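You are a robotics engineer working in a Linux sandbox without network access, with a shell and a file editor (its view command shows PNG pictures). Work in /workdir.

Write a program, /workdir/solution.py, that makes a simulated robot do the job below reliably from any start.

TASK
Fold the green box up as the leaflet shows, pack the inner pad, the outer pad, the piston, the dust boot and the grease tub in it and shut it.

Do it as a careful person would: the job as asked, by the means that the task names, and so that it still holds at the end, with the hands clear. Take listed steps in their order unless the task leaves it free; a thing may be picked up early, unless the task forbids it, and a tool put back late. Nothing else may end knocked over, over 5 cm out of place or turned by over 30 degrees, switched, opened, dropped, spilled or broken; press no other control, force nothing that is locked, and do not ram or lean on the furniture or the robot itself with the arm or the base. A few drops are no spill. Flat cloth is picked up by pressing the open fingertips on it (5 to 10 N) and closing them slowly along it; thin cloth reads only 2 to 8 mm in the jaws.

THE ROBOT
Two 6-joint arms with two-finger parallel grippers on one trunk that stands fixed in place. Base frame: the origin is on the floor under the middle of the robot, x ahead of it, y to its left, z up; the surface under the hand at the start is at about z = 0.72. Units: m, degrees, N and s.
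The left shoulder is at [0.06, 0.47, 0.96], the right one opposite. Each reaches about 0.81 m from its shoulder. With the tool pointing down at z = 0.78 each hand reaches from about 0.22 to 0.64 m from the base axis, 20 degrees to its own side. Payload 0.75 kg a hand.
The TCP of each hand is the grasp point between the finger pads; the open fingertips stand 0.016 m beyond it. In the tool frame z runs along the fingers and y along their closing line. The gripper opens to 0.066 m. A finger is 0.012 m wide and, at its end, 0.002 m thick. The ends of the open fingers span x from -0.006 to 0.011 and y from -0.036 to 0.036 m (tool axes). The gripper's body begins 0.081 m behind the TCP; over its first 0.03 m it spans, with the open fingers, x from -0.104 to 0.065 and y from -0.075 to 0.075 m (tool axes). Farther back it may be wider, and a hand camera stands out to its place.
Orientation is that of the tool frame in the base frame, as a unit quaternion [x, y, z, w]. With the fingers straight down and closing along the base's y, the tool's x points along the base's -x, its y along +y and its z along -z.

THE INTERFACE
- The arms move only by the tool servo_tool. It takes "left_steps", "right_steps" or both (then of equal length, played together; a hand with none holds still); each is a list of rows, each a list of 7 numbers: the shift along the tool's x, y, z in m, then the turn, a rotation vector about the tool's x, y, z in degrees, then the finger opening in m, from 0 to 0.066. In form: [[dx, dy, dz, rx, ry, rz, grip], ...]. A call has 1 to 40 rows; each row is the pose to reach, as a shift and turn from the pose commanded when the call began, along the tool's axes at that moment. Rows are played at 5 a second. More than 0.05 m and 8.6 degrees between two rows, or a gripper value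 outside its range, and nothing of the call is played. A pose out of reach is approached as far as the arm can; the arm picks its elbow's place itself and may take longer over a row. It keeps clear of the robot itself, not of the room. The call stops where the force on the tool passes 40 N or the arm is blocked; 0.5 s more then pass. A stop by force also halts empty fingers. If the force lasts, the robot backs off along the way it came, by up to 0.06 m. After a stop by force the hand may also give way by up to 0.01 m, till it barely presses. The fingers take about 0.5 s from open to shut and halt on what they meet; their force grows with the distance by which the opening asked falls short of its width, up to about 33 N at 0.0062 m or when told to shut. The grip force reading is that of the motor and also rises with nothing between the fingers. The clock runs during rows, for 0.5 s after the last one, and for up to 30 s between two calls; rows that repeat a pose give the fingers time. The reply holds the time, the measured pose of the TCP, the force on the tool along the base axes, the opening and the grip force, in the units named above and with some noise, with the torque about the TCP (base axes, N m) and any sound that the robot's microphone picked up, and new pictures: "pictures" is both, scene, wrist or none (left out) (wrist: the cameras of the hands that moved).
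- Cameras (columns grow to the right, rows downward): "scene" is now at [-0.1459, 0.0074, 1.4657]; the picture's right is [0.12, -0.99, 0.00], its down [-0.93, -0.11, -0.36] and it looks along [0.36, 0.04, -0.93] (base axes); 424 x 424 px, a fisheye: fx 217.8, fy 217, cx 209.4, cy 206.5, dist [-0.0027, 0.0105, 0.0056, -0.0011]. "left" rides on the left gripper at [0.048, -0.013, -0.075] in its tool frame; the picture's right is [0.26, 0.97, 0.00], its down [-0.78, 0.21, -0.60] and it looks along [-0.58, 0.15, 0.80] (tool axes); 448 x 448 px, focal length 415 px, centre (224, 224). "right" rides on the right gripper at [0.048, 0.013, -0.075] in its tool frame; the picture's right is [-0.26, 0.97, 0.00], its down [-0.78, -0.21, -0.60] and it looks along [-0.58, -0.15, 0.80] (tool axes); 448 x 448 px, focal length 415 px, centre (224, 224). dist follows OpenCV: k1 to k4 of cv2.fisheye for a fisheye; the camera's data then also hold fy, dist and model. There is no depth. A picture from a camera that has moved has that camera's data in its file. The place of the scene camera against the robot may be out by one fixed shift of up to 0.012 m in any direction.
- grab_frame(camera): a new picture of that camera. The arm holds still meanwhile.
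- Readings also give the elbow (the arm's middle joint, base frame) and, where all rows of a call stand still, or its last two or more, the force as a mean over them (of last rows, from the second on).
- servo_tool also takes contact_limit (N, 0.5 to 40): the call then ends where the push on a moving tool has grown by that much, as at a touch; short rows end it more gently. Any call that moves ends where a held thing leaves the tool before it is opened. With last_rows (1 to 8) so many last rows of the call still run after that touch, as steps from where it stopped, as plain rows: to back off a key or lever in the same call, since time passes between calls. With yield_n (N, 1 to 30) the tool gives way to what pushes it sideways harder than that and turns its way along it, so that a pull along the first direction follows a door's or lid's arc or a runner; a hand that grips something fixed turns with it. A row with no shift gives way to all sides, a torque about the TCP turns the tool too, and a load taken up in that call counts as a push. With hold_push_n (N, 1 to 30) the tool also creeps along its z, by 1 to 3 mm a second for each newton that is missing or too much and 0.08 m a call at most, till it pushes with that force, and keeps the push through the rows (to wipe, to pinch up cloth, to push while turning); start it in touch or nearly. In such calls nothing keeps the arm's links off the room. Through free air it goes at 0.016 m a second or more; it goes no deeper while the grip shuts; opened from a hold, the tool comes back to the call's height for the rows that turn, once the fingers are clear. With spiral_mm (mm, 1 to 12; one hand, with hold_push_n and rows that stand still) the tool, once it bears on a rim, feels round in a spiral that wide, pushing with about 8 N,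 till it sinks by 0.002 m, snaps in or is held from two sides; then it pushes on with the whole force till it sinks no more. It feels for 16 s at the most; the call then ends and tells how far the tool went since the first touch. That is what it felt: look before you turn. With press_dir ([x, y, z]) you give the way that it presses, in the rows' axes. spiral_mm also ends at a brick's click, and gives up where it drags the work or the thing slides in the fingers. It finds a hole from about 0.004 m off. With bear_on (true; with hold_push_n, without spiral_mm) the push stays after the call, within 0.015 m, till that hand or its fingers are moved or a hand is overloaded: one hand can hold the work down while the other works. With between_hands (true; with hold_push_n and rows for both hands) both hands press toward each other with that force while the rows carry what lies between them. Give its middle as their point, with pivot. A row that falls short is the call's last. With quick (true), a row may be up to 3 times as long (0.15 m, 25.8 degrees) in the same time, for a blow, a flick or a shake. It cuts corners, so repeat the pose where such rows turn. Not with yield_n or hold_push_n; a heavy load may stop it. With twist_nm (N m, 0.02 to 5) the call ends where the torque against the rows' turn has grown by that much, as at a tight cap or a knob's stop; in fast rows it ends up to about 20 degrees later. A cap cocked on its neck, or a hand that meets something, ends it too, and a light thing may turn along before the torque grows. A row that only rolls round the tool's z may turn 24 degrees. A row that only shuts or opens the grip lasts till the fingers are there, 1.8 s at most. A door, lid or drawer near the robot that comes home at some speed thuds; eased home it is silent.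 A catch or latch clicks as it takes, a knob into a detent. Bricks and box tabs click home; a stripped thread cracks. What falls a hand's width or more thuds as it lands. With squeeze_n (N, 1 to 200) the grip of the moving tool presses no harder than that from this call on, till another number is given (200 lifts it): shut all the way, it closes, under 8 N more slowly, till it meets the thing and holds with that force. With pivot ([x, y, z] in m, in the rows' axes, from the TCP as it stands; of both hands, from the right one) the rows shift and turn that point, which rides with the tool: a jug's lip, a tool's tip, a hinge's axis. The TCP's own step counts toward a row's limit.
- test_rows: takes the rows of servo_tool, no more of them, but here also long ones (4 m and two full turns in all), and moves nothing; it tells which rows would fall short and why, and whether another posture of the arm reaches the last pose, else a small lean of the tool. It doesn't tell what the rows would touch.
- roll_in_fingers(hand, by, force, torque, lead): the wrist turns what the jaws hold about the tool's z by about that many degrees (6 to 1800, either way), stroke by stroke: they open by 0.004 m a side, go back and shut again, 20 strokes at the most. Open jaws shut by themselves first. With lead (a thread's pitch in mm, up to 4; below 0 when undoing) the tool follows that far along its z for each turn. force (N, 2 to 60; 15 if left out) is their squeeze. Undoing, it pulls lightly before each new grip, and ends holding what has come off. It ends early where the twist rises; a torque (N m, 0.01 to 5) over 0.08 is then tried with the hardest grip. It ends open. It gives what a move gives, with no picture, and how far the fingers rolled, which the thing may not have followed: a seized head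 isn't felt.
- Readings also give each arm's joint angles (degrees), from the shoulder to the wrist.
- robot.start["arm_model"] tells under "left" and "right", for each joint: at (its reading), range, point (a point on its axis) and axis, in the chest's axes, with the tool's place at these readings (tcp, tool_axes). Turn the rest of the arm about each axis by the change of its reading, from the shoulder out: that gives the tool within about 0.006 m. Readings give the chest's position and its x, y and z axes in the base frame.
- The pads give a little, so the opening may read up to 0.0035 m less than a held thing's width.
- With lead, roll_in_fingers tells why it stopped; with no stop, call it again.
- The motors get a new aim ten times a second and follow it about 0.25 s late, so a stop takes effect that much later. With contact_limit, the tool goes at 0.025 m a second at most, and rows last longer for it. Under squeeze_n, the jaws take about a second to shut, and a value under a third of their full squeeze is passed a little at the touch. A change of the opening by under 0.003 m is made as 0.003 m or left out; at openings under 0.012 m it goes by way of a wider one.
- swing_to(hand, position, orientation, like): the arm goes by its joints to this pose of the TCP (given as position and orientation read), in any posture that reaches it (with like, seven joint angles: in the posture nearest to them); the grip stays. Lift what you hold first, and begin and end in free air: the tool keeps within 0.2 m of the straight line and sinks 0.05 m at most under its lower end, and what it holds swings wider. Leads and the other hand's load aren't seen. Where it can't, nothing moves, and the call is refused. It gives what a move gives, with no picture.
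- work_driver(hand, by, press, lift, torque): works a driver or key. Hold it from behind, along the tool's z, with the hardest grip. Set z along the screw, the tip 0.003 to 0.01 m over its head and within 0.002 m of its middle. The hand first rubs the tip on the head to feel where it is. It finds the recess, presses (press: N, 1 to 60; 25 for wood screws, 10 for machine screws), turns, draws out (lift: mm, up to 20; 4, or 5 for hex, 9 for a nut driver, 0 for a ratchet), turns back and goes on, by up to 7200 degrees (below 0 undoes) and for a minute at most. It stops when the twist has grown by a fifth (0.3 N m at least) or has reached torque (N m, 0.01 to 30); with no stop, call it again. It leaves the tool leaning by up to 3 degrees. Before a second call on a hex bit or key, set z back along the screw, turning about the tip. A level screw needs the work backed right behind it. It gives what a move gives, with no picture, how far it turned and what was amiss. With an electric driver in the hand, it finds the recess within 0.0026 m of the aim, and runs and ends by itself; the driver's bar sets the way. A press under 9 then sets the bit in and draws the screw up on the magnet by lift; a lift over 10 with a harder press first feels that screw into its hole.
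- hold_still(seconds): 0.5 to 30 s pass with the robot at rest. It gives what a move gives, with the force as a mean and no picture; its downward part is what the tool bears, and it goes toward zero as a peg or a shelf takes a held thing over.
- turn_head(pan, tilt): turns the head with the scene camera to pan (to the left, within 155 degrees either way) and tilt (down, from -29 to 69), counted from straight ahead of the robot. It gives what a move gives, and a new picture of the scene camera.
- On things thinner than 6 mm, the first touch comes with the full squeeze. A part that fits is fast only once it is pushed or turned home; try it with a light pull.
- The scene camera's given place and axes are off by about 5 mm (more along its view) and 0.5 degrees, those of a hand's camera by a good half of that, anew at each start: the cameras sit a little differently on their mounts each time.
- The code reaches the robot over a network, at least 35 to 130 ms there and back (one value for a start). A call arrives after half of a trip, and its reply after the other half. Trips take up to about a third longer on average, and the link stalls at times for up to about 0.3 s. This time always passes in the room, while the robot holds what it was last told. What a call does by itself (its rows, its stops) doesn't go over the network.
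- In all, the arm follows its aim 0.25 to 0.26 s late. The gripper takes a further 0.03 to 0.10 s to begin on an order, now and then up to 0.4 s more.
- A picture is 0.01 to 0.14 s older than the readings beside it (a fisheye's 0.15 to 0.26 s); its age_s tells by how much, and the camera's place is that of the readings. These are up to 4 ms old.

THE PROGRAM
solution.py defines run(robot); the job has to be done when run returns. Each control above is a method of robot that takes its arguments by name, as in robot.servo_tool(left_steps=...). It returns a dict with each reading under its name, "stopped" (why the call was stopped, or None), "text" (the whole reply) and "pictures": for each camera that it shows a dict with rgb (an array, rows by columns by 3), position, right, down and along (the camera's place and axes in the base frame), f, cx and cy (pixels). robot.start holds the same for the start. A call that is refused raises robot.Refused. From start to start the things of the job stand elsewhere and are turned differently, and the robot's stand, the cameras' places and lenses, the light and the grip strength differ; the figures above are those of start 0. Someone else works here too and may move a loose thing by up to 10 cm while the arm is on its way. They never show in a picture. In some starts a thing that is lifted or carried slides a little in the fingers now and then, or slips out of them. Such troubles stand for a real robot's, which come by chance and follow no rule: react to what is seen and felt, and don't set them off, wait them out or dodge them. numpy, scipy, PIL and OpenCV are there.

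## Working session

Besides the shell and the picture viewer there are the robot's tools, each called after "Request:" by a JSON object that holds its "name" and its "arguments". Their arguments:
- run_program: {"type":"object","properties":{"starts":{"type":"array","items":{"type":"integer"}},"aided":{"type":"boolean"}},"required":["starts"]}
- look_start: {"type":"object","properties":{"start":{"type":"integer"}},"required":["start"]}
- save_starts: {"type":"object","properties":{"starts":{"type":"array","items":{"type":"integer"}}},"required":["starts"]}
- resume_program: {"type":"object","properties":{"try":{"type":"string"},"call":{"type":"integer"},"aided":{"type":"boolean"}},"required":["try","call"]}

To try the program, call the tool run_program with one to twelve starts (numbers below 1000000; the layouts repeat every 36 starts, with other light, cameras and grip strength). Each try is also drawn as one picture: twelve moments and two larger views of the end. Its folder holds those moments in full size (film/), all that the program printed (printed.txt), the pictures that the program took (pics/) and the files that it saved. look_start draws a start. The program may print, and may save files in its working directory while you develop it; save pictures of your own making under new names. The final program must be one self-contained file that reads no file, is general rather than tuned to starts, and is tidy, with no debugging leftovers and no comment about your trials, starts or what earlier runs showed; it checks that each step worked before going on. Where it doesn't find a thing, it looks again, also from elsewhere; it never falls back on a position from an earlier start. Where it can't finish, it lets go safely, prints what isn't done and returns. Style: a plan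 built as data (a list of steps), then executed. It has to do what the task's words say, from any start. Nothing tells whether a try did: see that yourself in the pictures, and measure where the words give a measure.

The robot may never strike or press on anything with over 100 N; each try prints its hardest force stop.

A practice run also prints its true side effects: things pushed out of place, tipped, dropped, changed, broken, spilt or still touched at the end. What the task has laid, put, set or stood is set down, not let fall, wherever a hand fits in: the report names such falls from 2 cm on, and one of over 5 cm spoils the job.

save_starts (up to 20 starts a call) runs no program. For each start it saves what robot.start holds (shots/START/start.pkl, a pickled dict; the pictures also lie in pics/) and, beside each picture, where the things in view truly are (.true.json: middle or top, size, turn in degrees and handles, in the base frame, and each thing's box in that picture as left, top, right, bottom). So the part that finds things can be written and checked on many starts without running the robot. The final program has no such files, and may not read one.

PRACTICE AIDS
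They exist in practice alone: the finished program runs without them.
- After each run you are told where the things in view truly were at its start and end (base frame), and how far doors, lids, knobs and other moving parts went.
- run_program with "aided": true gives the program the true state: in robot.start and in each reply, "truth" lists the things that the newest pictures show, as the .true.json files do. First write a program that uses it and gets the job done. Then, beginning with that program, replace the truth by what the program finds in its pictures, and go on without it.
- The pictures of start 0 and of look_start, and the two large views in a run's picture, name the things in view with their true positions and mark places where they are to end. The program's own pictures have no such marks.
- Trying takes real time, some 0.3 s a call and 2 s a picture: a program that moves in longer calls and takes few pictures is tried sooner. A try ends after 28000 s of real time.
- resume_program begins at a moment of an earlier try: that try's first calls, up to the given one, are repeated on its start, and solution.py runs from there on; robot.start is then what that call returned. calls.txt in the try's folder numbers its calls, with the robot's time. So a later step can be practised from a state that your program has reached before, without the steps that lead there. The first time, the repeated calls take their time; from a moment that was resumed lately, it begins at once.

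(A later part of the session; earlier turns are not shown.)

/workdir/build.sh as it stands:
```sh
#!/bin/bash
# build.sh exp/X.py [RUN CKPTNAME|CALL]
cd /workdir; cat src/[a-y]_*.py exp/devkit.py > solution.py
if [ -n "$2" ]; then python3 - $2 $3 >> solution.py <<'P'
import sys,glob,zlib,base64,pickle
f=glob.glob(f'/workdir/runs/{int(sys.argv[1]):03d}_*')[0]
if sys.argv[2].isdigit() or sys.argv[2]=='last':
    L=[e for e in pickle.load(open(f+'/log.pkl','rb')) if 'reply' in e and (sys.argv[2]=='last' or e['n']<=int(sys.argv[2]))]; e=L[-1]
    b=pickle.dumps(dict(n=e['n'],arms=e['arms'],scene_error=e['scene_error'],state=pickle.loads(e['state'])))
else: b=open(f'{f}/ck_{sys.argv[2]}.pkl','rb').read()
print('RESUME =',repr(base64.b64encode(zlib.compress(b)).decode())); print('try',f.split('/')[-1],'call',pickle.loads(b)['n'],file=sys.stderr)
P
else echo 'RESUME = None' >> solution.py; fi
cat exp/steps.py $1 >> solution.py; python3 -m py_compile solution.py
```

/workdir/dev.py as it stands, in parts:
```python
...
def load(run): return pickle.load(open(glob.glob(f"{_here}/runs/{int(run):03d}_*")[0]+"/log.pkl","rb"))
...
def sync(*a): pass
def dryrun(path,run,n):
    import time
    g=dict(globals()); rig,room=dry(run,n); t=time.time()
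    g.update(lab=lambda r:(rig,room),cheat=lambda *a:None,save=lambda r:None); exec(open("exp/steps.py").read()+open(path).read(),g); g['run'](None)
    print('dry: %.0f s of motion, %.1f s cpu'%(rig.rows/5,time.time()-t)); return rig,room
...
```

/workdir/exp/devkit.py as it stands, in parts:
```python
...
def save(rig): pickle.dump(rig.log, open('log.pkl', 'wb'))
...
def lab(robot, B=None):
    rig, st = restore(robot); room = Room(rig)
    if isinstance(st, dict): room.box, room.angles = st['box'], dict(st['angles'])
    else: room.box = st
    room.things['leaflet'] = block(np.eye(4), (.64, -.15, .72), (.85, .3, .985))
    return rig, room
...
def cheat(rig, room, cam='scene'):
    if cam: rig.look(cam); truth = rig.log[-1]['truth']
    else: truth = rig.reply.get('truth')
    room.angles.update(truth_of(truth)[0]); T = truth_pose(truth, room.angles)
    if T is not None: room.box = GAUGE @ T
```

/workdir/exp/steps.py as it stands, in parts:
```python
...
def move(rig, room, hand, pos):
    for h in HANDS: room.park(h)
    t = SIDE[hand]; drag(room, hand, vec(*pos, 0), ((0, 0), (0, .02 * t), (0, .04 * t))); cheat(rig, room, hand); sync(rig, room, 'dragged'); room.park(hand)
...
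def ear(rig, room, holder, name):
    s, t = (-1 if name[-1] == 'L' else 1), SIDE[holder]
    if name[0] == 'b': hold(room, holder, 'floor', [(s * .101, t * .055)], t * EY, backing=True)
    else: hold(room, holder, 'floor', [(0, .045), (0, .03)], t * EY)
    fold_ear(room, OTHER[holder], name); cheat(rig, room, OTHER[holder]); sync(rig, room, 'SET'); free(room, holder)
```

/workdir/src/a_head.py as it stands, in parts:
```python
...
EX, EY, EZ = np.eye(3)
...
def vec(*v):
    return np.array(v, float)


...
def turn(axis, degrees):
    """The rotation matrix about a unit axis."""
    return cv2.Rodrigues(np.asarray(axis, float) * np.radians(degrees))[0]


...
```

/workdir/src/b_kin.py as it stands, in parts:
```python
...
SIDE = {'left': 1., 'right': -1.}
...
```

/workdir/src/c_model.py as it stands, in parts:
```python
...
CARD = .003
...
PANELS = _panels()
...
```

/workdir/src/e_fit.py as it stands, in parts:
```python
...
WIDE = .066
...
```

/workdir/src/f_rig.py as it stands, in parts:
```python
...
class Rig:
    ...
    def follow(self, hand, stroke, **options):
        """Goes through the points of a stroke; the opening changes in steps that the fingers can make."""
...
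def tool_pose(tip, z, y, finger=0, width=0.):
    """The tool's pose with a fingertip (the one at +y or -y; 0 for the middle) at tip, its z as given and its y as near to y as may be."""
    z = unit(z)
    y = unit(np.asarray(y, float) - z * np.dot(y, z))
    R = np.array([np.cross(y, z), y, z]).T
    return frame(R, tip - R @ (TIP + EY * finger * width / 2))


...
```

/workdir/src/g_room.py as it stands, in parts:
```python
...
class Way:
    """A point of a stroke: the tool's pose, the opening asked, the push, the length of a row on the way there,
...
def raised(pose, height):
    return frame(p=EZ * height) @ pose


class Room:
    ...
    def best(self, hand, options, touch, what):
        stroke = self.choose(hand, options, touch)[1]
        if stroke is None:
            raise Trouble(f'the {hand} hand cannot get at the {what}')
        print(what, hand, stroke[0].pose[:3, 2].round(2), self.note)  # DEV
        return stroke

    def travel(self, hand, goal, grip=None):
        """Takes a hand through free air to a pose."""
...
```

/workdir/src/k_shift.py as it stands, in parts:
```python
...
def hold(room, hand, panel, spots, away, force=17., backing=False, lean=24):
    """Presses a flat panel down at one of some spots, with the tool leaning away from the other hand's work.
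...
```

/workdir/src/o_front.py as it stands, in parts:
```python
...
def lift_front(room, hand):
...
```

```bash
cd /workdir && cat src/n_ears.py src/o_front.py exp/steps.py exp/c5.py exp/c6.py exp/c8.py exp/devkit.py dev.py
```

```text
# ---------------------------------------------------------------- folding an ear in
# An ear's axes: origin at the foot of its hinge, x along the side wall, y into the box, z up the hinge.
# One finger sweeps round the hinge behind the ear, and then pinches it to the wall against the other.

EAR_TOP = .0457


def ear_axes(room, name):
    side = PANELS[name][0]
    across, along = np.sign(PANELS[side][1][0]), -np.sign(PANELS[name][1][1])
    T = room.box @ panel_frames(room.angles)[side]
    return apply(T, (PANELS[side][1][0], PANELS[name][1][1], CARD / 2)), T[:3, :3] @ np.array([along * EY, EZ, across * EX]).T


def ear_stroke(foot, axes, z, side, start, goal, radius=.035, depth=.016):
    """The stroke that takes an ear from start to goal and back until it stands free."""
    wall, inward, up = axes.T
    R = tool_pose(np.zeros(3), z, side * inward * (1, 1, 0))[:3, :3]
    pusher, other = (finger_end(depth) * (1, s, 1) @ R.T for s in (side, -side))
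    closing = side * R[:, 1]

    def at(angle, gap=0., height=0.):
        c, s = np.cos(np.radians(angle)), np.sin(np.radians(angle))
        along, behind = -c * wall + s * inward, -s * wall - c * inward
        tip = foot + up * (EAR_TOP - depth) + along * (radius - (pusher @ along).mean()) + behind * (CARD / 2 + gap - (pusher @ behind).min())
        width = (np.dot(tip - foot, inward) + (other @ inward).max() + CARD / 2) / np.dot(closing, inward)
        width = np.clip(width + np.interp(angle, (75, 105), (.008, -.001)), 0, WIDE)
        return frame(R, tip + EZ * height - R @ (TIP + EY * side * width / 2)), width

    first = min(start, 0) if start < 40 else start
    ways = [at(first, .008, .05), at(first, .008)] + [at(a) for a in np.arange(first, goal, 11.)] + [at(goal)]
    stroke = [Way(pose, width, step=.01 if k else .025) for k, (pose, width) in enumerate(ways)]
    stroke[-1].grip, stroke[-1].wait = 0., 3
    return stroke + [Way(*at(a, gap, height), step=.015) for a, gap, height in ((160, 0, 0), (140, 0, 0), (120, 0, 0), (100, .002, 0), (90, .004, .005), (90, .004, .05))]


def fold_ear(room, hand, name, goal=172):
    rig = room.rig
    foot, axes = ear_axes(room, name)
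    outward, wall = unit(-axes[:, 1] * (1, 1, 0)), axes[:, 0]
    options = []
    for tilt in (8, 0, -8):
        for lean in LEANS:
            z = -unit(EZ + outward * np.tan(np.radians(tilt)) + wall * np.tan(np.radians(lean)))
            options += [(abs(lean) / 20 + (8 - tilt) / 16, ear_stroke(foot, axes, z, side, room.angles.get(name, 0.), goal)) for side in (1, -1)]
    stroke = room.best(hand, options, (name, PANELS[name][0]), name)
    room.travel(hand, stroke[0].pose, stroke[0].grip)
    rig.follow(hand, stroke[:11], squeeze_n=12); sync(rig, room, name, hand)  # DEV
    rig.follow(hand, stroke[11:-6]); sync(rig, room, name, hand)  # DEV
    rig.follow(hand, stroke[-6:])
    room.angles[name] = set_of(goal)
# ---------------------------------------------------------------- raising the front wall and rolling the inner wall over
# The tool leans out over the front, so that its fingers are a ramp under the inner wall's edge.

INNER_HINGE, INNER_EDGE = -.1315, -.1763
FRONT_WALL = ('front', 'top', 'inner', 'floor', 'fearL', 'fearR')


def front_frames(front, bend):
    """The front wall's three panels, with the two upper creases bent alike."""
    return panel_frames({'front': front, 'top': bend, 'inner': bend})


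def rolled(room):
    return (room.angles.get('top', 0.) + room.angles.get('inner', 0.)) / 2


def front_jaws(room, tip, tilt, lean, side, finger, width):
    """The tool's pose with its inner (1) or outer (-1) fingertip at a point of the box."""
    R = turn(EX, tilt)
    lowest = .0047 * abs(np.sin(np.radians(lean)))
    return room.box @ tool_pose(tip + R @ EZ * lowest, R @ turn(EY, lean) @ -EZ, side * R @ EY, side * finger, width)


def under_edge(along, front, bend, overlap, slope):
    """Where a fingertip is that carries the inner wall's edge on a face rising at this slope, or pushes the wall once that is steeper."""
    T = front_frames(front, bend)['inner']
    steep = np.radians(max(slope, front + 2 * bend))
    return apply(T, (along, INNER_EDGE, 0)) + overlap * vec(0, np.cos(steep), -np.sin(steep))


def rub_stroke(crease, length, goal, follow, lean, side):
    """The outer fingertip comes down on the table, bears on the panel's edge and takes it up by friction."""
    def at(point, bend=0.):
        return jaw_pose(crease, point, -4 + follow * bend, WIDE, lean, side, -1)

    def push(size, slant):
        return crease[:3, :3] @ turn(EY, slant) @ EX * size

    foot = vec(-length - .007, 0, 0)
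    stroke = [Way(at(foot + EZ * .07), WIDE), Way(at(foot + EZ * .01), WIDE), Way(at(foot), WIDE, push(4, 90), .004, wait=1),
              Way(at(foot + EX * .007), WIDE, push(7, 35), .003, wait=2)]
    stroke += [Way(at(face_point(length, bend), bend), WIDE, push(6 + 4 * bend / goal, max(0, bend - 25)), .005) for bend in np.linspace(4, goal, 9)]
    stroke[-1].wait = 1
    return stroke + [Way(at(face_point(length, goal) + (-.022, 0, .005), goal), WIDE), Way(at(foot + EZ * .07), WIDE)]


def scoop_stroke(room, along, lean, side, tilt=36, goal=72):
    """The outer fingertip gets under the edge and swings the front wall up."""
    def at(tip):
        return front_jaws(room, tip, tilt, lean, side, -1, .04)

    def push(*force):
        return room.box[:3, :3] @ force

    slope, start, kept = 84 - tilt, room.angles.get('front', 0.), rolled(room)
    foot = under_edge(along, start, kept, .013, slope)
    foot[2] = max(foot[2], .004)
    stroke = [Way(at(foot + (0, -.025, .07)), .04), Way(at(foot + (0, -.025, .01)), .04), Way(at(foot - EY * .025), .04, step=.005), Way(at(foot), .04, step=.006)]
    for front in np.linspace(start + 5, goal, 10):
        stroke.append(Way(at(under_edge(along, front, kept + .3 * (front - start), .013, slope)), .04, push(0, 2, 1), .012))
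    stroke[-1].wait = 1
    rest, kept = set_of(goal), set_of(.4 * goal)
    stroke += [Way(at(under_edge(along, goal + s * (rest - goal), .4 * goal + s * (kept - .4 * goal), .013, slope)), .04) for s in (.3, .6, 1)]
    away = under_edge(along, rest, kept, .013, slope) - EY * .028
    return stroke + [Way(at(away), .04), Way(at(away + turn(EX, tilt) @ EZ * .05), .04)]


def roll_stroke(room, along, lean, side):
    """The inner fingertip takes the inner wall over and down, while the outer finger backs the front wall."""
    def at(front, bend, gap=0., shift=(0, 0, 0)):
        angle = front + 2 * bend
        tilt = np.interp(angle, (170, 235, 270), (35, 0, -4))
        R = turn(EX, tilt)
        tip = under_edge(along, front, bend, .014, 113 - tilt) - R @ EY * np.interp(angle, (150, 200), (.002, 0)) + shift
        wall = front_frames(front, bend)['front']
        normal = wall[:3, 2]
        touch = np.dot(tip - wall[:3, 3], normal) / np.dot(R @ EY, normal) if front > 55 else WIDE
        width = np.clip(touch + gap, 0, WIDE - .006)
        return front_jaws(room, tip, tilt, lean, side, 1, width), width

    start, kept = room.angles['front'], rolled(room)
    stroke = [Way(*at(start, kept, shift=(0, -.05, .04))), Way(*at(start, kept, shift=(0, -.015, 0)))]
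    for front, bend, gap in [(start, kept, .02), (48, 18, .02), (58, 24, .02), (68, 31, .02), (76, 38, .01), (82, 44, .003), (87, 50, 0)]:
        stroke.append(Way(*at(front, bend, gap), step=.01))
    stroke += [Way(*at(90, bend), step=.005) for bend in range(55, 91, 5)]
    pose = stroke[-1].pose
    stroke.append(Way(pose, 0., room.box[:3, :3] @ (0, 4, -3), width=.01, wait=5))
    return stroke + [Way(pose, .026, wait=2), Way(raised(pose, .08), .026)]


def front_options(stroke_of, room):
    return [(abs(lean) / 20 + abs(along) * 10, stroke_of(room, along, lean, side)) for along in (0, -.022) for lean in LEANS[:7] for side in (1, -1)]


def lift_front(room, hand):
    crease = room.box @ frame(p=(0, -.0034, 0)) @ crease_axes('top', 0)
    options = [(abs(lean) / 8 + 1 - 4 * follow, rub_stroke(crease, .0482, 58, follow, lean, side)) for follow in (.25, 0) for lean in LEANS[:5] for side in (1, -1)]
    stroke = room.best(hand, options, FRONT_WALL, 'inner wall')
    room.travel(hand, stroke[0].pose, WIDE)
    room.rig.follow(hand, stroke[:2])
    room.rig.settle(hand)
    for a, b in ((2, 4), (4, 9), (9, 13), (13, 99)): room.rig.follow(hand, stroke[a:b]); sync(room.rig, room, 'rub', hand)  # DEV
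    room.angles.update(top=16, inner=3)


def raise_front(room, hand):
    stroke = room.best(hand, front_options(scoop_stroke, room), FRONT_WALL, 'front wall')
    room.travel(hand, stroke[0].pose, stroke[0].grip)
    room.rig.follow(hand, stroke[:2])
    room.rig.settle(hand)
    for a, b in ((2, 4), (4, 7), (7, 10), (10, 12), (12, 14), (14, 99)): room.rig.follow(hand, stroke[a:b]); sync(room.rig, room, 'scoop', hand)  # DEV
    room.angles.update(front=set_of(72), top=set_of(29), inner=set_of(29))


def roll_over(room, hand):
    stroke = room.best(hand, front_options(roll_stroke, room), FRONT_WALL, 'inner wall')
    room.travel(hand, stroke[0].pose, stroke[0].grip)
    for a, b in ((1, 5), (5, 7), (7, 9), (9, 11), (11, 14), (14, 17), (17, 18), (18, 99)): room.rig.follow(hand, stroke[a:b], squeeze_n=200); sync(room.rig, room, 'roll', hand)  # DEV
    room.angles.update(front=90, top=90, inner=90, sideL=90, sideR=90, fearL=90, fearR=90)
def crease(rig, room, h, name, L, H, goal, lifts, alongs):
    for k in range(3):
        if room.angles.get(name, 0) >= 11: break
        lift_edge(room, h, name, L, lifts); cheat(rig, room, h); sync(rig, room, 'SET')
    if room.angles.get(name, 0) < 11: raise Trouble('no lift')
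    take_over(room, h, name, L, H, alongs, goal); cheat(rig, room, h); sync(rig, room, 'SET')
def move(rig, room, hand, pos):
    for h in HANDS: room.park(h)
    t = SIDE[hand]; drag(room, hand, vec(*pos, 0), ((0, 0), (0, .02 * t), (0, .04 * t))); cheat(rig, room, hand); sync(rig, room, 'dragged'); room.park(hand)
def free(room, holder): room.park(OTHER[holder]); let_go(room, holder); room.park(holder)
def ear(rig, room, holder, name):
    s, t = (-1 if name[-1] == 'L' else 1), SIDE[holder]
    if name[0] == 'b': hold(room, holder, 'floor', [(s * .101, t * .055)], t * EY, backing=True)
    else: hold(room, holder, 'floor', [(0, .045), (0, .03)], t * EY)
    fold_ear(room, OTHER[holder], name); cheat(rig, room, OTHER[holder]); sync(rig, room, 'SET'); free(room, holder)
def move(rig, room, hand, pos):
    for h in HANDS: room.park(h)
    t = SIDE[hand]; drag(room, hand, vec(*pos, 0), ((0, 0), (0, .02 * t), (0, .04 * t))); cheat(rig, room, hand); sync(rig, room, 'dragged'); room.park(hand)
def ear(rig, room, holder, name):
    s, t = (-1 if name[-1] == 'L' else 1), SIDE[holder]
    if name[0] == 'b': hold(room, holder, 'floor', [(s * .104, t * .055)], t * EY, backing=True)
    else: hold(room, holder, 'floor', [(0, .045), (0, .03)], t * EY)
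    fold_ear(room, OTHER[holder], name); cheat(rig, room, OTHER[holder]); sync(rig, room, 'SET'); room.park(OTHER[holder]); let_go(room, holder); room.park(holder)
def run(robot):
    rig, room = lab(robot)
    try:
        room.park('left'); let_go(room, 'right')
        move(rig, room, 'right', (.37, .05))
        ear(rig, room, 'right', 'bearR')
        ear(rig, room, 'left', 'fearR')
        move(rig, room, 'left', (.42, .06))
        ear(rig, room, 'right', 'bearL')
        ear(rig, room, 'left', 'fearL')
        move(rig, room, 'left', (.40, .05)); hold(room, 'left', 'floor', [(0, .062), (0, .05)], EY, lean=34)
        raise_front(room, 'right'); cheat(rig, room, 'right'); sync(rig, room, 'SET')
        roll_over(room, 'right'); cheat(rig, room, 'right'); sync(rig, room, 'SET')
    except Trouble as e: print('TROUBLE', e)
    finally:
        save(rig)
def run(robot):
    rig, room = lab(robot)
    try:
        raise_front(room, 'right'); cheat(rig, room, 'right'); sync(rig, room, 'SET')
        if room.angles['front'] > 15: roll_over(room, 'right'); cheat(rig, room, 'right'); sync(rig, room, 'SET')
    except Trouble as e: print('TROUBLE', e)
    finally:
        save(rig)
def run(robot):
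    rig, room = lab(robot)
    try:
        move(rig, room, 'right', (.37, .10))
        hold(room, 'right', 'floor', [(-.04, -.055)], -EY)
        crease(rig, room, 'left', 'sideR', .0477, .1466, 172, (-.05, -.03), (-.05, -.03)); free(room, 'right')
        move(rig, room, 'right', (.415, .08))
        hold(room, 'right', 'floor', [(.02, -.05)], -EY)
        crease(rig, room, 'left', 'sideL', .0477, .1466, 172, (.05, .03), (.05, .03)); free(room, 'right')
    except Trouble as e: print('TROUBLE', e)
    finally:
        save(rig)
import pickle, base64, zlib
class Counted:
    def __init__(s, robot, n=0): s.r, s.n, s.start, s.Refused = robot, n, robot.start, robot.Refused
    def __getattr__(s, k):
        f = getattr(s.r, k)
        def g(*a, **kw):
            s.n += 1
            return f(*a, **kw)
        return g
def ckpt(rig, state, name):
    pickle.dump(dict(n=rig.robot.n, arms={h: vars(a) for h, a in rig.arm.items()}, scene_error=rig.scene_error, state=state), open(f'ck_{name}.pkl', 'wb'))
    print('CKPT', name, 'call', rig.robot.n)
def restore(robot):
    d = pickle.loads(zlib.decompress(base64.b64decode(RESUME)))
    rig = Rig(Counted(robot, d['n']))
    for h, a in rig.arm.items(): vars(a).update(d['arms'][h])
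    rig.scene_error = d['scene_error']; rig.state = d['state']
    return rig, d['state']
SHORT = {'left side': 'sideL', 'right side': 'sideR', 'front wall': 'front', 'wall top': 'top', 'inner wall': 'inner', 'back wall': 'back', 'lid': 'lid', 'lid flap': 'flap',
         'left front ear': 'fearL', 'right front ear': 'fearR', 'left back ear': 'bearL', 'right back ear': 'bearR', 'left lid wing': 'wingL', 'right lid wing': 'wingR'}
def truth_of(truth):
    A, B = {}, None
    for t in truth or []:
        if 'now' in t and t['name'][10:] in SHORT: A[SHORT[t['name'][10:]]] = t['now']
        if t['name'] == 'green box': B = t
    return A, B
SHOWN = {}
def say(rig, tag, hand=None, box=None):
    A, B = truth_of(rig.reply.get('truth'))
    s = f'{rig.robot.n} {tag:10s}'
    if hand:
        a = rig.arm[hand]; tip = apply(inv(box) @ a.pose, TIP) * 1000; aim = apply(inv(box) @ a.aim, TIP) * 1000
        s += ' tip %.0f %.0f %.1f miss %.1f %.1f %.1f' % (*tip, *(tip - aim)) + ' F %.0f %.0f %.0f' % tuple(box[:3, :3].T @ a.force) + ' w %.1f g %.0f' % (a.width * 1000, rig.reply[hand + '_grasp_force'])
    s += " | " + " ".join(f"{k} {v:.0f}" for k, v in sorted(A.items()) if abs(v - SHOWN.get(k, 0)) > .9); SHOWN.update({k: v for k, v in A.items() if abs(v - SHOWN.get(k, 0)) > .9})
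    if B: s += ' | %.0f %.0f %.0f y%.0f t%.0f' % (*np.array(B['centre']) * 1000, B['yaw'], B['tilt'])
    for k in rig.reply:
        if 'sound' in k or 'hear' in k: s += f' {k}={rig.reply[k]}'
    print(s)
def save(rig): pickle.dump(rig.log, open('log.pkl', 'wb'))
def aim_camera(rig, h, eye, target, roll):
    best = None
    for a in range(0, 360, 6):
        z = unit(np.asarray(target) - eye); y = turn(z, a) @ unit(np.cross(z, (.3, .5, .81)))
        T = frame(np.array([np.cross(y, z), y, z]).T, eye) @ inv(CAMERA[h]); q = rig.arm[h].joints(T)
        if slack(q) < 3 or q[4] < 12: continue
        c = abs(q[5] - roll) + .5 * abs(q[3])
        if best is None or c < best[0]: best = (c, q)
def go(rig, h, q, grip=None):
    if q.shape == (4, 4): q = rig.arm[h].joints(q)
    return rig.send({h: rig.track(h, rig.sweep(h, q), grip)})
def startup(robot):
    rig = Rig(Counted(robot))
    for h in HANDS: rig.swing(h, PARK[h])
    rig.take(rig.robot.turn_head(pan=10, tilt=58)); scene = View(rig.reply['pictures']['scene'])
    B, m = find_blank(scene, TABLE); B = Fit([scene], B, box_spread=(.02, 5), camera_spread=(1e-4, .01)).pose
    views = []
    for h, spec in (('left', (((-.06, .16, .27), (0, .1), -70), ((0, .1, .3), (0, 0), 0), ((-.05, .12, .28), (0, .05), 80))),
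                    ('right', (((-.02, -.2, .26), (0, -.03), -60), ((-.14, -.2, .22), (0, -.03), 0), ((-.1, -.16, .27), (0, 0), 70)))):
        for eye, tgt, roll in spec:
            q = aim_camera(rig, h, apply(B, eye), apply(B, (*tgt, 0)), roll)
            if q is None: print('no view', h, eye); continue
            go(rig, h, q); rig.send({h: rig.track(h, [q])}); views.append(rig.look(h))
        go(rig, h, PARK[h])
    box, n = calibrate(rig, views, scene, B)
    return rig, box
def refit(rig, B, h='left', angles={}, loose={}):
    v = rig.look(h); f = Fit([v], B, angles, loose, box_spread=(.006, 3.), camera_spread=(.0005, .1), reaches=(20, 12, 8, 5, 3, 3))
    return f.pose
def lab(robot, B=None):
    rig, st = restore(robot); room = Room(rig)
    if isinstance(st, dict): room.box, room.angles = st['box'], dict(st['angles'])
    else: room.box = st
    room.things['leaflet'] = block(np.eye(4), (.64, -.15, .72), (.85, .3, .985))
    return rig, room
def sync(rig, room, tag='', hand=None):
    A, B = truth_of(rig.reply.get('truth')); room.angles.update(A)
    rig.state = dict(box=room.box, angles=dict(room.angles)); rig.log[[i for i, e in enumerate(rig.log) if 'reply' in e][-1]]['state'] = pickle.dumps(rig.state)
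    say(rig, tag, hand, room.box)
def relook(rig, room, h):
    v = rig.look(h); f = Fit([v], room.box, room.angles, {k: 1.5 for k, a in room.angles.items() if a > 3}, box_spread=(.006, 3.), camera_spread=(.0005, .1), reaches=(20, 12, 8, 5, 3, 3))
    D = inv(room.box) @ f.pose; print('   relook', (D[:2, 3] * 1000).round(1), round(yaw_of(D), 1), f.count, round(f.share, 2))
    room.box = frame(turn(EZ, yaw_of(f.pose)), (*f.pose[:2, 3], TABLE))
def truth_pose(truth, angles):
    A, B = truth_of(truth); F = panel_frames({**angles, **A}); a, b = [], []
    for t in truth or []:
        n = 'floor' if t['name'] == 'green box' else SHORT.get(t['name'][10:]) if 'now' in t else None
        if n and n[:4] != 'wing':
            o = PANELS[n][3]; a.append(apply(F[n], (*(o.min(0) + o.max(0)) / 2, CARD / 2))[:2]); b.append(t['centre'][:2])
    if len(a) < 3: return None
    a, b = np.array(a), np.array(b); u, v = a - a.mean(0), b - b.mean(0)
    R = turn(EZ, np.degrees(np.arctan2((u[:, 0] * v[:, 1] - u[:, 1] * v[:, 0]).sum(), (u * v).sum())))
    return frame(R, (*(b.mean(0) - R[:2, :2] @ a.mean(0)), TABLE))
GAUGE = frame(turn(EZ, -4.24), (.41655, .02093, 0)) @ inv(frame(turn(EZ, -3.88), (.4187, .0202, 0)))
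def cheat(rig, room, cam='scene'):
    if cam: rig.look(cam); truth = rig.log[-1]['truth']
    else: truth = rig.reply.get('truth')
    room.angles.update(truth_of(truth)[0]); T = truth_pose(truth, room.angles)
    if T is not None: room.box = GAUGE @ T
import glob,os,sys,pickle,json
_here=os.path.dirname(os.path.abspath(__file__))
for _f in sorted(glob.glob(_here+'/src/[a-y]_*.py')): exec(compile(open(_f).read(),_f,'exec'))
np.set_printoptions(precision=3,suppress=True,linewidth=170)
def load(run): return pickle.load(open(glob.glob(f"{_here}/runs/{int(run):03d}_*")[0]+"/log.pkl","rb"))
def sheet(ims,cols,path='v/a.png',scale=1.):
    ims=[cv2.resize(i,None,fx=scale,fy=scale,interpolation=cv2.INTER_CUBIC if scale>1 else cv2.INTER_AREA) for i in ims]
    H=max(i.shape[0] for i in ims); W=max(i.shape[1] for i in ims); rows=-(-len(ims)//cols)
    g=np.zeros((H*rows,W*cols,3),np.uint8)
    for k,i in enumerate(ims): g[k//cols*H:k//cols*H+i.shape[0],k%cols*W:k%cols*W+i.shape[1]]=i
    cv2.imwrite(path,g[...,::-1])
def gam(i,g=.6): return (255*(i/255.)**g).astype(np.uint8)
def draw(view,C,B,angles={},scale=1):
    im=cv2.resize(gam(np.clip(view.rgb,0,255),.75),None,fx=scale,fy=scale,interpolation=cv2.INTER_CUBIC)
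    panel,P,uv,n,beyond=visible_rim(view,inv(C)@B,panel_frames(angles))
    for (u,v),b in zip((uv+.5)*scale-.5,beyond): cv2.circle(im,(int(round(u)),int(round(v))),1 if scale>1.9 else 0,(255,0,255) if b<0 else (255,255,0),-1)
    return im
def view_of(e):
    v=View(e['pic'],e['pose']); v.hidden=np.unpackbits(e['hidden'])[:v.light.size].reshape(v.light.shape).astype(np.float32); v.hand=e['snap']; v.q=e['q']; return v
def arm_of(e,h):
    a=Arm(h); vars(a).update(e['arms'][h]); return a
def box_of(e):
    s=pickle.loads(e['state']); return s['box'] if isinstance(s,dict) else s
def tips(run,h,lo=0,hi=999):
    for e in load(run):
        if 'reply' in e and lo<=e['n']<=hi and e['state'] and box_of(e) is not None:
            a=arm_of(e,h); B=box_of(e); T=inv(B)@a.pose
            print(e['n'],*[(apply(T,TIP+EY*s*a.width/2)*1000).round(1) for s in (-1,1)],'z',T[:3,2].round(2),'F',(B[:3,:3].T@a.force).round(),'g',e['reply'][h+'_grasp_force'],'w',round(a.width*1000,1),'ask',round(a.grip*1000,1))
class Dummy:
    """A robot that does as told, for dry runs."""
    Refused=Exception
    def __init__(s): s.start=load(21)[0]['reply']
def dry(run,n):
    e=[e for e in load(run) if 'reply' in e and e['n']<=n][-1]
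    rig=Rig.__new__(Rig); rig.arm={h:arm_of(e,h) for h in HANDS}; rig.log=[]; rig.reply=e['reply']; rig.rows=0
    def send(tracks,**o):
        rig.rows+=max(map(len,tracks.values()))+3
        for h,t in tracks.items():
            a=rig.arm[h]; a.command,a.grip=t[-1]; a.q=a.goal; a.width=a.grip
        return True
    rig.send=send; room=Room(rig); st=pickle.loads(e['state']); room.box,room.angles=st['box'],dict(st['angles'])
    room.things['leaflet'] = block(np.eye(4), (.64, -.15, .72), (.85, .3, .985))
    return rig,room
def sync(*a): pass
def dryrun(path,run,n):
    import time
    g=dict(globals()); rig,room=dry(run,n); t=time.time()
    g.update(lab=lambda r:(rig,room),cheat=lambda *a:None,save=lambda r:None); exec(open("exp/steps.py").read()+open(path).read(),g); g['run'](None)
    print('dry: %.0f s of motion, %.1f s cpu'%(rig.rows/5,time.time()-t)); return rig,room
def scan(path,run,n,poses):
    import io,contextlib,re
    for x,y,yaw in poses:
        g=dict(globals()); rig,room=dry(run,n); room.box=frame(turn(EZ,yaw),(x,y,TABLE))
        for h,a in rig.arm.items(): a.q=a.goal=a.joints(PARK[h]); a.command=PARK[h]
        g.update(lab=lambda r:(rig,room),cheat=lambda *a:None,save=lambda r:None); exec(open("exp/steps.py").read()+open(path).read(),g); o=io.StringIO()
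        with contextlib.redirect_stdout(o): g['run'](None)
        t=o.getvalue(); c=[float(v) for v in re.findall(r'cost (\S+)',t)]
        print(x,y,yaw,'sum %.1f'%sum(c),' '.join('%.1f'%v for v in c),*re.findall('TROUBLE.*',t))
def fresh(box,angles):
    rig,room=dry(25,53); room.box=frame(turn(EZ,box[2]),(box[0],box[1],TABLE)); room.angles=dict(angles)
    for h,a in rig.arm.items(): a.q=a.goal=a.joints(PARK[h]); a.command=PARK[h]; a.grip=a.width=0.
    return rig,room
def trial(box,angles,f):
    import io,contextlib,re
    rig,room=fresh(box,angles); o=io.StringIO()
    with contextlib.redirect_stdout(o):
        try: f(room)
        except Trouble as e: print('TROUBLE',e)
    t=o.getvalue(); return '  -  ' if 'TROUBLE' in t else '%5.1f'%sum(map(float,re.findall(r'cost (\S+)',t)))
def table(title,angles,fs,xs=(.36,.38,.40,.42),ys=(-.02,.02,.06,.1,.14,.18),yaw=0):
    print(title,'yaw',yaw,'| y',ys)
    for x in xs: print(x,' | '.join(''.join(trial((x,y,yaw),angles,f) for y in ys) for f in fs))
def why(room,hand,stroke,touch):
    arm,other=room.rig.arm[hand],room.rig.arm[OTHER[hand]]; js=[None]
    for w in stroke: js.append(arm.joints(w.pose,js[-1]))
    js=js[1:]; s=[slack(q) for q in js]; k=int(np.argmin(s)); out='slack %.0f@%d %s'%(s[k],k,None if js[k] is None else js[k].round())
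    others=arm_balls(other,other.q,other.width); G={}
    for k,(q,w) in enumerate(zip(js,stroke)):
        if q is None: continue
        b=arm_balls(arm,q,w.width)
        g=dict(deck=distances(b,[DECK])-RADII,things=distances(b,list(room.things.values()))-RADII,other=(np.linalg.norm(b[:,None]-others,axis=2)-RADII).min(1)-.004-RADII,
               body=(distances(b,[BENCH]+room.panels())-RADII)[~ON_FINGER],fing=(distances(b,room.panels(touch))-RADII)[ON_FINGER])
        for n,v in g.items(): G[n]=min(G.get(n,(9,0)),(v.min(),k))
    return out+' '+' '.join('%s %.0f@%d'%(n,v*1000,k) for n,(v,k) in G.items() if v<.012)
```

```bash
cd /workdir && ls runs | tail -8 && ls runs/032* && cat runs/032*/printed.txt | tail -40 && ls v | head -50
```

```text
025_start34
026_start34
027_start34
028_start34
029_start34
030_start34
031_start34
032_start34
calls.txt
film
film.png
log.pkl
pics
printed.txt
solution.py
floor right [ 0.19  0.32 -0.93] cost 1.33 slack 16 gap 54 q [60. 44. 71.  0. 41.  1.]
132 dragged    | sideR 1 | 372 98 721 y0 t0
floor right [ 0.01  0.41 -0.91] cost 0.03 slack 20 gap 52 q [58. 42. 79. 19. 39. 47.]
sideR left [-0.06  0.   -1.  ] cost 0.20 slack 13 gap 17 q [ 35.  50.  60.   4.  72. -57.]
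142 lifted     tip 113 57 15.8 miss 0.8 7.4 -2.2 F 18 -8 -2 w 48.6 g 4 | sideR 38 | 369 100 721 y2 t0
144 SET        | sideR 13 | 369 100 721 y2 t0
sideR left [-0.05 -0.   -1.  ] cost 0.00 slack 15 gap 16 q [ 35.  49.  63.   4.  70. -55.]
146 arc        tip 80 52 41.0 miss 0.9 2.1 1.9 F 19 -10 -6 w 65.9 g 1 | sideR 73 | 368 101 721 y2 t0
147 arc        tip 39 49 29.6 miss 0.4 -0.6 6.2 F 16 -8 4 w 65.9 g 1 | bearR -3 fearR -3 sideR 137 | 368 101 721 y2 t0
148 arc        tip 41 48 20.4 miss 7.5 -1.9 10.7 F 7 -3 26 w 65.6 g 0 | bearR -25 fearR -25 sideR 146 | 368 101 721 y2 t0
149 arc        tip 78 50 93.1 miss -0.6 -0.3 4.0 F -2 2 -8 w 65.6 g 0 | bearR -10 fearR -10 sideR 78 | 367 101 721 y3 t0
150 SET        |  | 367 101 721 y3 t0
floor right [ 0.19  0.32 -0.93] cost 1.35 slack 14 gap 48 q [60. 46. 67.  0. 43.  1.]
159 dragged    | sideR 76 | 412 82 721 y5 t0
floor right [-0.04  0.51 -0.86] cost 1.00 slack 10 gap 39 q [46. 52. 62. 31. 48. 26.]
sideL left [ 0.06  0.   -1.  ] cost 0.10 slack 20 gap 19 q [ 57.  25. 107.  -2.  46. 154.]
169 lifted     tip -113 52 14.7 miss -1.1 2.4 -3.6 F -16 12 17 w 45.4 g 0 | sideL 6 | 413 82 721 y5 t0
171 SET        |  | 414 81 721 y5 t0
sideL left [ 0.06  0.   -1.  ] cost 0.00 slack 20 gap 21 q [ 57.  26. 107.  -2.  46. 153.]
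178 lifted     tip -117 50 14.3 miss -4.2 -0.2 -2.2 F -17 10 18 w 51.5 g 5 | sideL 40 | 414 81 721 y5 t0
180 SET        | sideL 15 | 415 81 721 y5 t0
sideL left [ 0.05  0.   -1.  ] cost 0.00 slack 21 gap 14 q [ 57.  26. 107.  -2.  46. 153.]
182 arc        tip -75 49 41.0 miss 3.0 -1.5 2.3 F -12 11 4 w 65.9 g 0 | sideL 82 | 415 81 721 y5 t0
183 arc        tip -38 49 26.7 miss 1.0 -0.6 3.5 F -14 11 18 w 65.9 g 0 | bearL -15 fearL -15 sideL 143 | 415 81 721 y4 t0
stopped: stopped in row 4 (left hand): the force on the tool passed its limit at 40 N (the readings are from after the stop); the commanded pose is now the measured one []
184 arc        tip -35 49 22.4 miss 0.0 0.0 0.0 F -3 1 3 w 65.9 g 0 | bearL -45 fearL -46 sideL 151 | 415 81 721 y4 t0
185 arc        tip -76 46 100.2 miss 2.4 -4.2 11.2 F -0 2 -8 w 65.9 g 0 | bearL -19 fearL -19 sideL 79 | 417 81 721 y4 t0
186 SET        |  | 417 81 721 y4 t0
a.png
b.png
```

```bash
cd /workdir && cat runs/030*/printed.txt | cut -c1-200; echo; cat runs/029*/printed.txt | tail -22 | cut -c1-200; python3 - <<'E'
import json,glob
t=json.load(open(glob.glob('shots/34/pics/*scene.true.json')[0])) if glob.glob('shots/34/pics/*scene.true.json') else None
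print(glob.glob('shots/34/*'),glob.glob('shots/34/pics/*'))
for x in (t if isinstance(t,list) else t.get('things',t)):
    if 'green' in x['name']: print(x)
E
```

```text
front wall right [-0.02  0.59 -0.81] cost 0.05 slack 24 gap 47 q [ 33.  31. 102.  53.  38.  -7.]
192 scoop      tip 1 -150 16.7 miss 1.0 -0.4 -1.0 F -9 -8 6 w 39.4 g 0 | bearR 90 fearL 90 fearR 88 inner 2 sideL 67 sideR 62 top 17 | 408 64 721 y3 t0
193 scoop      tip -1 -133 52.6 miss -0.8 -0.4 -4.6 F -1 -2 -10 w 40.0 g 1 | back 1 front 12 inner 7 top 29 | 408 64 722 y3 t1
194 scoop      tip -1 -103 81.6 miss -0.9 -0.3 -1.8 F -11 -11 1 w 40.0 g 1 | front 40 inner 9 top 34 | 408 64 722 y3 t0
195 scoop      tip 1 -78 93.3 miss 0.9 -0.1 2.5 F -14 -13 3 w 40.0 g 1 | front 60 top 32 | 408 64 721 y3 t0
196 scoop      tip 2 -52 95.3 miss 1.8 0.7 5.7 F -11 -13 4 w 39.7 g 1 | front 78 | 408 64 721 y3 t0
197 scoop      tip 0 -185 105.4 miss 0.0 1.3 -1.1 F 12 8 -8 w 39.4 g 0 | front 37 inner 3 top 19 | 408 64 721 y3 t0
198 SET        |  | 408 64 721 y3 t0
inner wall right [ 0.12  0.57 -0.81] cost 1.17 slack 11 gap 18 q [ 32.  23. 118.  66.  26. -23.]
200 roll       tip -20 -118 66.0 miss 2.0 -1.5 0.2 F -10 -10 6 w 43.8 g 0 | front 65 top 21 | 408 64 721 y3 t0
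201 roll       tip -20 -81 59.8 miss 2.5 -1.4 3.2 F -8 -11 7 w 45.1 g 0 | fearR 102 front 93 inner 5 top 24 | 408 64 721 y3 t0
202 roll       tip -19 -61 51.3 miss 2.6 1.4 7.6 F -9 -12 8 w 41.6 g 1 | fearR 140 front 106 inner 10 sideL 66 sideR 64 top 38 | 408 64 721 y3 t0
203 roll       tip -19 -55 47.3 miss 3.0 5.9 11.8 F -10 -13 9 w 38.7 g 1 | fearR 150 front 109 inner 11 sideL 63 sideR 62 top 53 | 408 64 721 y3 t0
204 roll       tip -19 -53 43.8 miss 2.8 12.7 17.4 F -5 -5 8 w 27.5 g 2 | fearR 161 front 106 top 78 | 408 64 721 y3 t0
205 roll       tip -19 -61 41.8 miss 2.7 12.5 21.9 F -10 -11 15 w 14.4 g 10 | fearR 168 front 102 inner 8 top 107 | 408 64 721 y3 t0
206 roll       tip -19 -61 41.4 miss 2.9 11.7 21.5 F 5 9 21 w 9.0 g 21 | fearR 171 front 105 inner 2 top 126 | 408 64 721 y3 t0
207 roll       tip -25 -73 95.2 miss -2.7 0.2 -4.7 F 2 0 -8 w 25.9 g 0 | fearR 99 front 60 inner 4 sideR 61 top 69 | 408 64 721 y3 t0
208 SET        |  | 408 64 721 y3 t0

162 rub        tip -2 -143 10.1 miss -1.9 -1.4 -6.7 F 4 -4 -10 w 65.9 g 1 | front 4 inner 1 | 406 63 721 y2 t0
163 rub        tip -2 -142 18.6 miss -1.9 -4.5 -8.7 F 0 -9 -8 w 65.9 g 1 | front 6 inner 4 | 406 63 721 y2 t0
164 rub        tip -1 -139 25.3 miss -1.5 -8.8 -11.2 F -2 -13 -7 w 65.9 g 1 | inner 8 | 406 64 721 y2 t0
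165 rub        tip -0 -131 36.6 miss -0.4 -9.1 -7.3 F -14 -26 8 w 65.9 g 1 | front 3 inner 15 | 407 64 721 y2 t0
166 rub        tip -2 -151 68.5 miss -1.6 -0.5 -3.8 F 12 13 -6 w 65.6 g 0 | front 0 inner -0 | 407 64 721 y2 t0
167 SET        |  | 407 64 721 y2 t0
x right [-0.    0.07 -1.  ] cost 0.41 slack 12 gap 40 q [46. 41. 76.  3. 58. 44.]
170 rub        tip -3 -143 1.3 miss -2.8 0.7 -1.0 F -13 -18 9 w 65.9 g 1 | top 5 | 407 64 721 y2 t0
171 rub        tip -3 -141 13.0 miss -2.7 0.9 -1.3 F -14 -22 4 w 65.9 g 1 | front 3 inner 5 top 11 | 407 64 721 y2 t0
172 rub        tip -2 -137 20.7 miss -2.0 0.1 -2.2 F -15 -23 4 w 65.9 g 1 | front 5 inner 9 top 16 | 407 64 721 y3 t0
173 rub        tip -2 -133 26.3 miss -2.2 -2.3 -3.8 F -15 -27 6 w 65.9 g 1 | inner 13 top 22 | 408 64 721 y3 t0
174 rub        tip -2 -123 31.3 miss -2.3 -0.6 -4.3 F -15 -26 7 w 65.9 g 1 | front 0 inner 16 top 41 | 408 64 721 y3 t0
175 rub        tip -1 -149 69.2 miss -0.7 1.0 -3.1 F 14 14 -5 w 65.6 g 0 | inner 3 top 16 | 408 64 721 y3 t0
176 SET        |  | 408 64 721 y3 t0
x right [ 0.27  0.08 -0.96] cost 2.71 slack 11 gap 14 q [ 51.  35.  89. -14.  42.  61.]
181 rub        tip -2 -140 3.6 miss -1.9 3.2 -0.0 F -8 -13 8 w 65.9 g 1 |  | 408 64 721 y3 t0
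182 rub        tip -3 -135 15.1 miss -2.7 6.7 1.4 F -9 -15 4 w 65.9 g 1 | front 5 inner 5 | 408 64 721 y3 t0
183 rub        tip -3 -132 21.2 miss -3.0 5.6 0.6 F -10 -17 3 w 65.9 g 1 | front 8 inner 7 | 408 64 721 y3 t0
184 rub        tip -3 -128 23.8 miss -3.4 3.1 -2.6 F -9 -20 6 w 65.9 g 1 | inner 10 | 408 64 721 y3 t0
185 rub        tip -4 -123 26.0 miss -3.6 0.8 -4.3 F -12 -25 7 w 65.9 g 1 | inner 14 | 408 64 721 y3 t0
186 rub        tip 0 -149 71.9 miss 0.1 1.7 -1.7 F 10 13 -6 w 65.6 g 0 | front 0 inner 2 | 408 64 721 y3 t0
187 SET        |  | 408 64 721 y3 t0
['shots/34/start.pkl', 'shots/34/pics'] ['shots/34/pics/000_scene.png', 'shots/34/pics/000_left.json', 'shots/34/pics/000_left.png', 'shots/34/pics/000_scene.json', 'shots/34/pics/000_scene.true.json', 'shots/34/pics/000_right.true.json', 'shots/34/pics/000_right.png', 'shots/34/pics/000_left.true.json', 'shots/34/pics/000_right.json']
{'name': 'green box', 'centre': [0.419, 0.02, 0.721], 'size': [0.203, 0.153, 0.003], 'yaw': -4.0, 'tilt': 0, 'foot_top_z': [0.72, 0.723], 'box': [135, 148, 178, 195]}
{'name': 'green box inside', 'top': [0.419, 0.022, 0.723], 'size': [0.176, 0.116], 'yaw': -4.0}
{'name': 'green box back wall', 'centre': [0.426, 0.12, 0.721], 'moves': 'turns', 'axis': [1.0, -0.07, 0.0], 'pivot': [0.424, 0.096, 0.721], 'now': -0.0, 'shut_open': [90.0, 0.0], 'box': [125, 157, 142, 198]}
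{'name': 'green box left side', 'centre': [0.293, 0.028, 0.721], 'moves': 'turns', 'axis': [0.07, 1.0, 0.0], 'pivot': [0.317, 0.027, 0.721], 'now': 0.0, 'shut_open': [90.0, 0.0], 'box': [141, 186, 180, 205]}
{'name': 'green box front wall', 'centre': [0.412, -0.081, 0.721], 'moves': 'turns', 'axis': [-1.0, 0.07, 0.0], 'pivot': [0.413, -0.057, 0.721], 'now': -0.0, 'shut_open': [90.0, 0.0], 'box': [169, 146, 191, 186]}
{'name': 'green box right side', 'centre': [0.544, 0.011, 0.721], 'moves': 'turns', 'axis': [-0.07, -1.0, 0.0], 'pivot': [0.52, 0.013, 0.721], 'now': 0.0, 'shut_open': [90.0, 0.0], 'box': [137, 140, 169, 157]}
{'name': 'green box left back ear', 'centre': [0.3, 0.128, 0.721], 'handles': [[0.311, 0.148, 0.721]], 'moves': 'turns', 'axis': [1.0, -0.07, 0.0], 'pivot': [0.298, 0.102, 0.721], 'now': 0.0, 'shut_open': [90.0, 0.0], 'box': [129, 195, 144, 208]}
{'name': 'green box right back ear', 'centre': [0.551, 0.111, 0.721], 'handles': [[0.548, 0.132, 0.721]], 'moves': 'turns', 'axis': [1.0, -0.07, 0.0], 'pivot': [0.55, 0.084, 0.721], 'now': 0.0, 'shut_open': [90.0, 0.0], 'box': [125, 149, 137, 160]}
{'name': 'green box wall top', 'centre': [0.41, -0.108, 0.721], 'moves': 'turns', 'axis': [-1.0, 0.07, 0.0], 'pivot': [0.41, -0.104, 0.721], 'now': -0.0, 'shut_open': [90.0, 0.0], 'box': [180, 146, 192, 182]}
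{'name': 'green box lid', 'centre': [0.432, 0.216, 0.721], 'moves': 'turns', 'axis': [1.0, -0.07, 0.0], 'pivot': [0.427, 0.144, 0.721], 'now': 0.0, 'shut_open': [90.0, 0.0], 'box': [96, 160, 131, 205]}
{'name': 'green box left front ear', 'centre': [0.286, -0.074, 0.721], 'handles': [[0.294, -0.097, 0.721]], 'moves': 'turns', 'axis': [-1.0, 0.07, 0.0], 'pivot': [0.288, -0.044, 0.721], 'now': -0.0, 'shut_open': [90.0, 0.0], 'box': [178, 184, 194, 196]}
```

```bash
cd /workdir && cat >> src/k_shift.py <<'E'


def brace(room, hand, side, alongs, force=12.):
    """Grips a side wall, sets it upright and bears down on it."""
    across, options = np.sign(PANELS[side][1][0]), []
    for k, along in enumerate(alongs):
        for lean in (20, 28, 12):
            for roll in (1, -1):
                z = turn(EY, -7 * across) @ turn(EX, -lean * SIDE[hand]) @ -EZ
                wide, down = (room.box @ tool_pose(vec(across * x, along, .016), z, roll * EX) for x in (.11, .1015))
                options.append((.3 * k + abs(lean - 20) / 20, [Way(raised(wide, .075), WIDE), Way(wide, WIDE, step=.015), Way(down, 0., step=.002, width=CARD, wait=2),
                                                               Way(down, 0., -EZ * force, width=CARD, wait=1)]))
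    stroke = room.best(hand, options, (side,), side)
    room.travel(hand, stroke[0].pose, WIDE)
    room.rig.follow(hand, stroke[1:], squeeze_n=200)
    room.angles[side] = 90


def unbrace(room, hand):
    arm = room.rig.arm[hand]
    room.rig.follow(hand, [Way(arm.aim, 0.), Way(arm.aim, WIDE, wait=2), Way(raised(arm.aim, .075), WIDE)])
E
cat > exp/c9.py <<'E'
def run(robot):
    rig, room = lab(robot)
    try:
        move(rig, room, 'right', (.37, .05))
        ear(rig, room, 'right', 'bearR')
        ear(rig, room, 'left', 'fearR')
        move(rig, room, 'left', (.42, .06))
        ear(rig, room, 'right', 'bearL')
        ear(rig, room, 'left', 'fearL')
        move(rig, room, 'left', (.40, .06)); hold(room, 'left', 'floor', [(0, .062), (0, .05)], EY, lean=34)
        lift_front(room, 'right'); cheat(rig, room, 'right'); sync(rig, room, 'SET')
    except Trouble as e: print('TROUBLE', e)
    finally:
        save(rig)
E
python3 -c "
from dev import *
dryrun('exp/c9.py',32,999)" && ./build.sh exp/c9.py 32 last
```

```text
floor right [ 0.21  0.31 -0.93] cost 1.41 slack 14 gap 16 q [55. 48. 63.  0. 45.  1.]
floor right [-0.03  0.51 -0.86] cost 0.91 slack 13 gap 11 q [42. 49. 68. 33. 46. 21.]
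bearR left [-0.13 -0.15 -0.98] cost 0.48 slack 15 gap 23 q [ 30.  47.  65.  14.  70. 117.]
floor left [ 0.02 -0.41 -0.91] cost 0.02 slack 16 gap 30 q [ 42.  29. 104.  33.  33.  21.]
fearR right [ 0.09  0.53 -0.84] cost 2.72 slack 14 gap 48 q [ 36.  49.  68.  33.  43. 105.]
floor left [ 0.  0. -1.] cost 0.00 slack 14 gap 31 q [53. 43. 70.  2. 66. -2.]
floor right [-0.02  0.41 -0.91] cost 0.87 slack 22 gap 10 q [  53.   38.   87.   25.   39. -146.]
bearL left [-0.12 -0.28 -0.95] cost 1.84 slack 21 gap 22 q [ 47.  19. 119.  29.  37. -63.]
floor left [ 0.02 -0.41 -0.91] cost 0.01 slack 22 gap 19 q [37. 33. 95. 32. 38. 18.]
fearL right [ 0.14  0.01 -0.99] cost 0.02 slack 20 gap 13 q [ 65.  33.  91.  -8.  51. -22.]
floor left [ 0.  0. -1.] cost 0.00 slack 14 gap 35 q [48. 48. 60.  2. 71. -2.]
floor left [ 0.03 -0.56 -0.83] cost 0.00 slack 19 gap 27 q [ 33.  29. 108.  58.  32.  -9.]
inner wall right [-0.    0.07 -1.  ] cost 0.10 slack 14 gap 49 q [  46.   40.   78.    4.   58. -138.]
dry: 181 s of motion, 2.1 s cputry 032_start34 call 189
```

Request:
{"name": "resume_program", "arguments": {"try": "032_start34", "call": 189, "aided": true}}

```text
start 34: the program ran to its end; ended at 374 s after 7 calls; force stops 1, the hardest at 40 N; side effects: none; picture: runs/033_start34/film.png
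truly, at the start (base frame, m): green box middle [0.419, 0.02, 0.721], turned -4.0 degrees; inner pad middle [0.285, -0.14, 0.728], turned -55.0 degrees; green box inside top [0.419, 0.022, 0.723], turned -4.0 degrees; outer pad middle [0.587, -0.21, 0.728], turned -152.0 degrees; piston middle [0.32, -0.273, 0.733], turned 165.0 degrees; dust boot middle [0.4, -0.21, 0.728], turned -4.0 degrees; grease tub middle [0.615, -0.116, 0.732], turned -122.0 degrees; green box back wall middle [0.426, 0.12, 0.721], turned to -0.0 degrees (shut 90.0, open 0.0); green box left side middle [0.293, 0.028, 0.721], turned to 0.0 degrees (shut 90.0, open 0.0); green box front wall middle [0.412, -0.081, 0.721], turned to -0.0 degrees (shut 90.0, open 0.0); green box right side middle [0.544, 0.011, 0.721], turned to 0.0 degrees (shut 90.0, open 0.0); green box left back ear middle [0.3, 0.128, 0.721], turned to 0.0 degrees (shut 90.0, open 0.0); green box right back ear middle [0.551, 0.111, 0.721], turned to 0.0 degrees (shut 90.0, open 0.0); green box wall top middle [0.41, -0.108, 0.721], turned to -0.0 degrees (shut 90.0, open 0.0); green box lid middle [0.432, 0.216, 0.721], turned to 0.0 degrees (shut 90.0, open 0.0); green box left front ear middle [0.286, -0.074, 0.721], turned to -0.0 degrees (shut 90.0, open 0.0)
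truly, at the end (base frame, m): green box middle [0.411, 0.075, 0.722], turned 3.0 degrees; inner pad middle [0.284, -0.19, 0.728], turned -43.0 degrees; green box inside top [0.411, 0.077, 0.723], turned 3.0 degrees; outer pad middle [0.587, -0.21, 0.728], turned -152.0 degrees; piston middle [0.32, -0.273, 0.733], turned 165.0 degrees; dust boot middle [0.4, -0.21, 0.728], turned -4.0 degrees; grease tub middle [0.615, -0.116, 0.732], turned -122.0 degrees; new thermostat middle [0.368, -0.543, 0.745], turned -90.0 degrees; coolant outlet middle [0.283, -0.373, 0.749], turned -90.0 degrees; green box lid flap middle [0.395, 0.362, 0.722], turned to 0.3 degrees (shut 90.0, open 0.0); rusty thermostat middle [0.498, -0.543, 0.745], turned -90.0 degrees; scrap tray middle [0.378, -0.693, 0.735], turned -90.0 degrees; green box left lid wing middle [0.285, 0.267, 0.722], turned to 0.4 degrees (shut 90.0, open 0.0); green box lid middle [0.4, 0.271, 0.722], turned to -0.0 degrees (shut 90.0, open 0.0); green box right lid wing middle [0.515, 0.281, 0.722], turned to 0.3 degrees (shut 90.0, open 0.0); green box left back ear middle [0.291, 0.167, 0.743], turned to -19.3 degrees (shut 90.0, open 0.0)
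truly, parts that move: green box back wall turns from 90 (shut) to 0 (open) degrees: -0 at the start, -0 to 0.1 on the way, -0 at the end; green box left side turns from 90 (shut) to 0 (open) degrees: 0 at the start, 0 to 150.8 on the way, 78.9 at the end; green box front wall turns from 90 (shut) to 0 (open) degrees: -0 at the start, -0 to 0.2 on the way, 0.1 at the end; green box right side turns from 90 (shut) to 0 (open) degrees: 0 at the start, 0 to 145.8 on the way, 76.3 at the end; green box left back ear turns from 90 (shut) to 0 (open) degrees: 0 at the start, -45.4 to 0.1 on the way, -19.3 at the end; green box right back ear turns from 90 (shut) to 0 (open) degrees: 0 at the start, -24.6 to 0.4 on the way, -9.5 at the end; green box wall top turns from 90 (shut) to 0 (open) degrees: -0 at the start, -0.1 to -0 on the way, -0.1 at the end; green box lid turns from 90 (shut) to 0 (open) degrees: 0 at the start, -0.1 to 0 on the way, -0 at the end
floor right [ 0.21  0.31 -0.93] cost 1.41 slack 14 gap 16 q [55. 48. 63.  0. 45.  1.]
195 dragged    | bearL -19 bearR -10 fearL -19 sideL 79 sideR 76 | 411 75 722 y3 t0
TROUBLE the right hand cannot get at the floor
```

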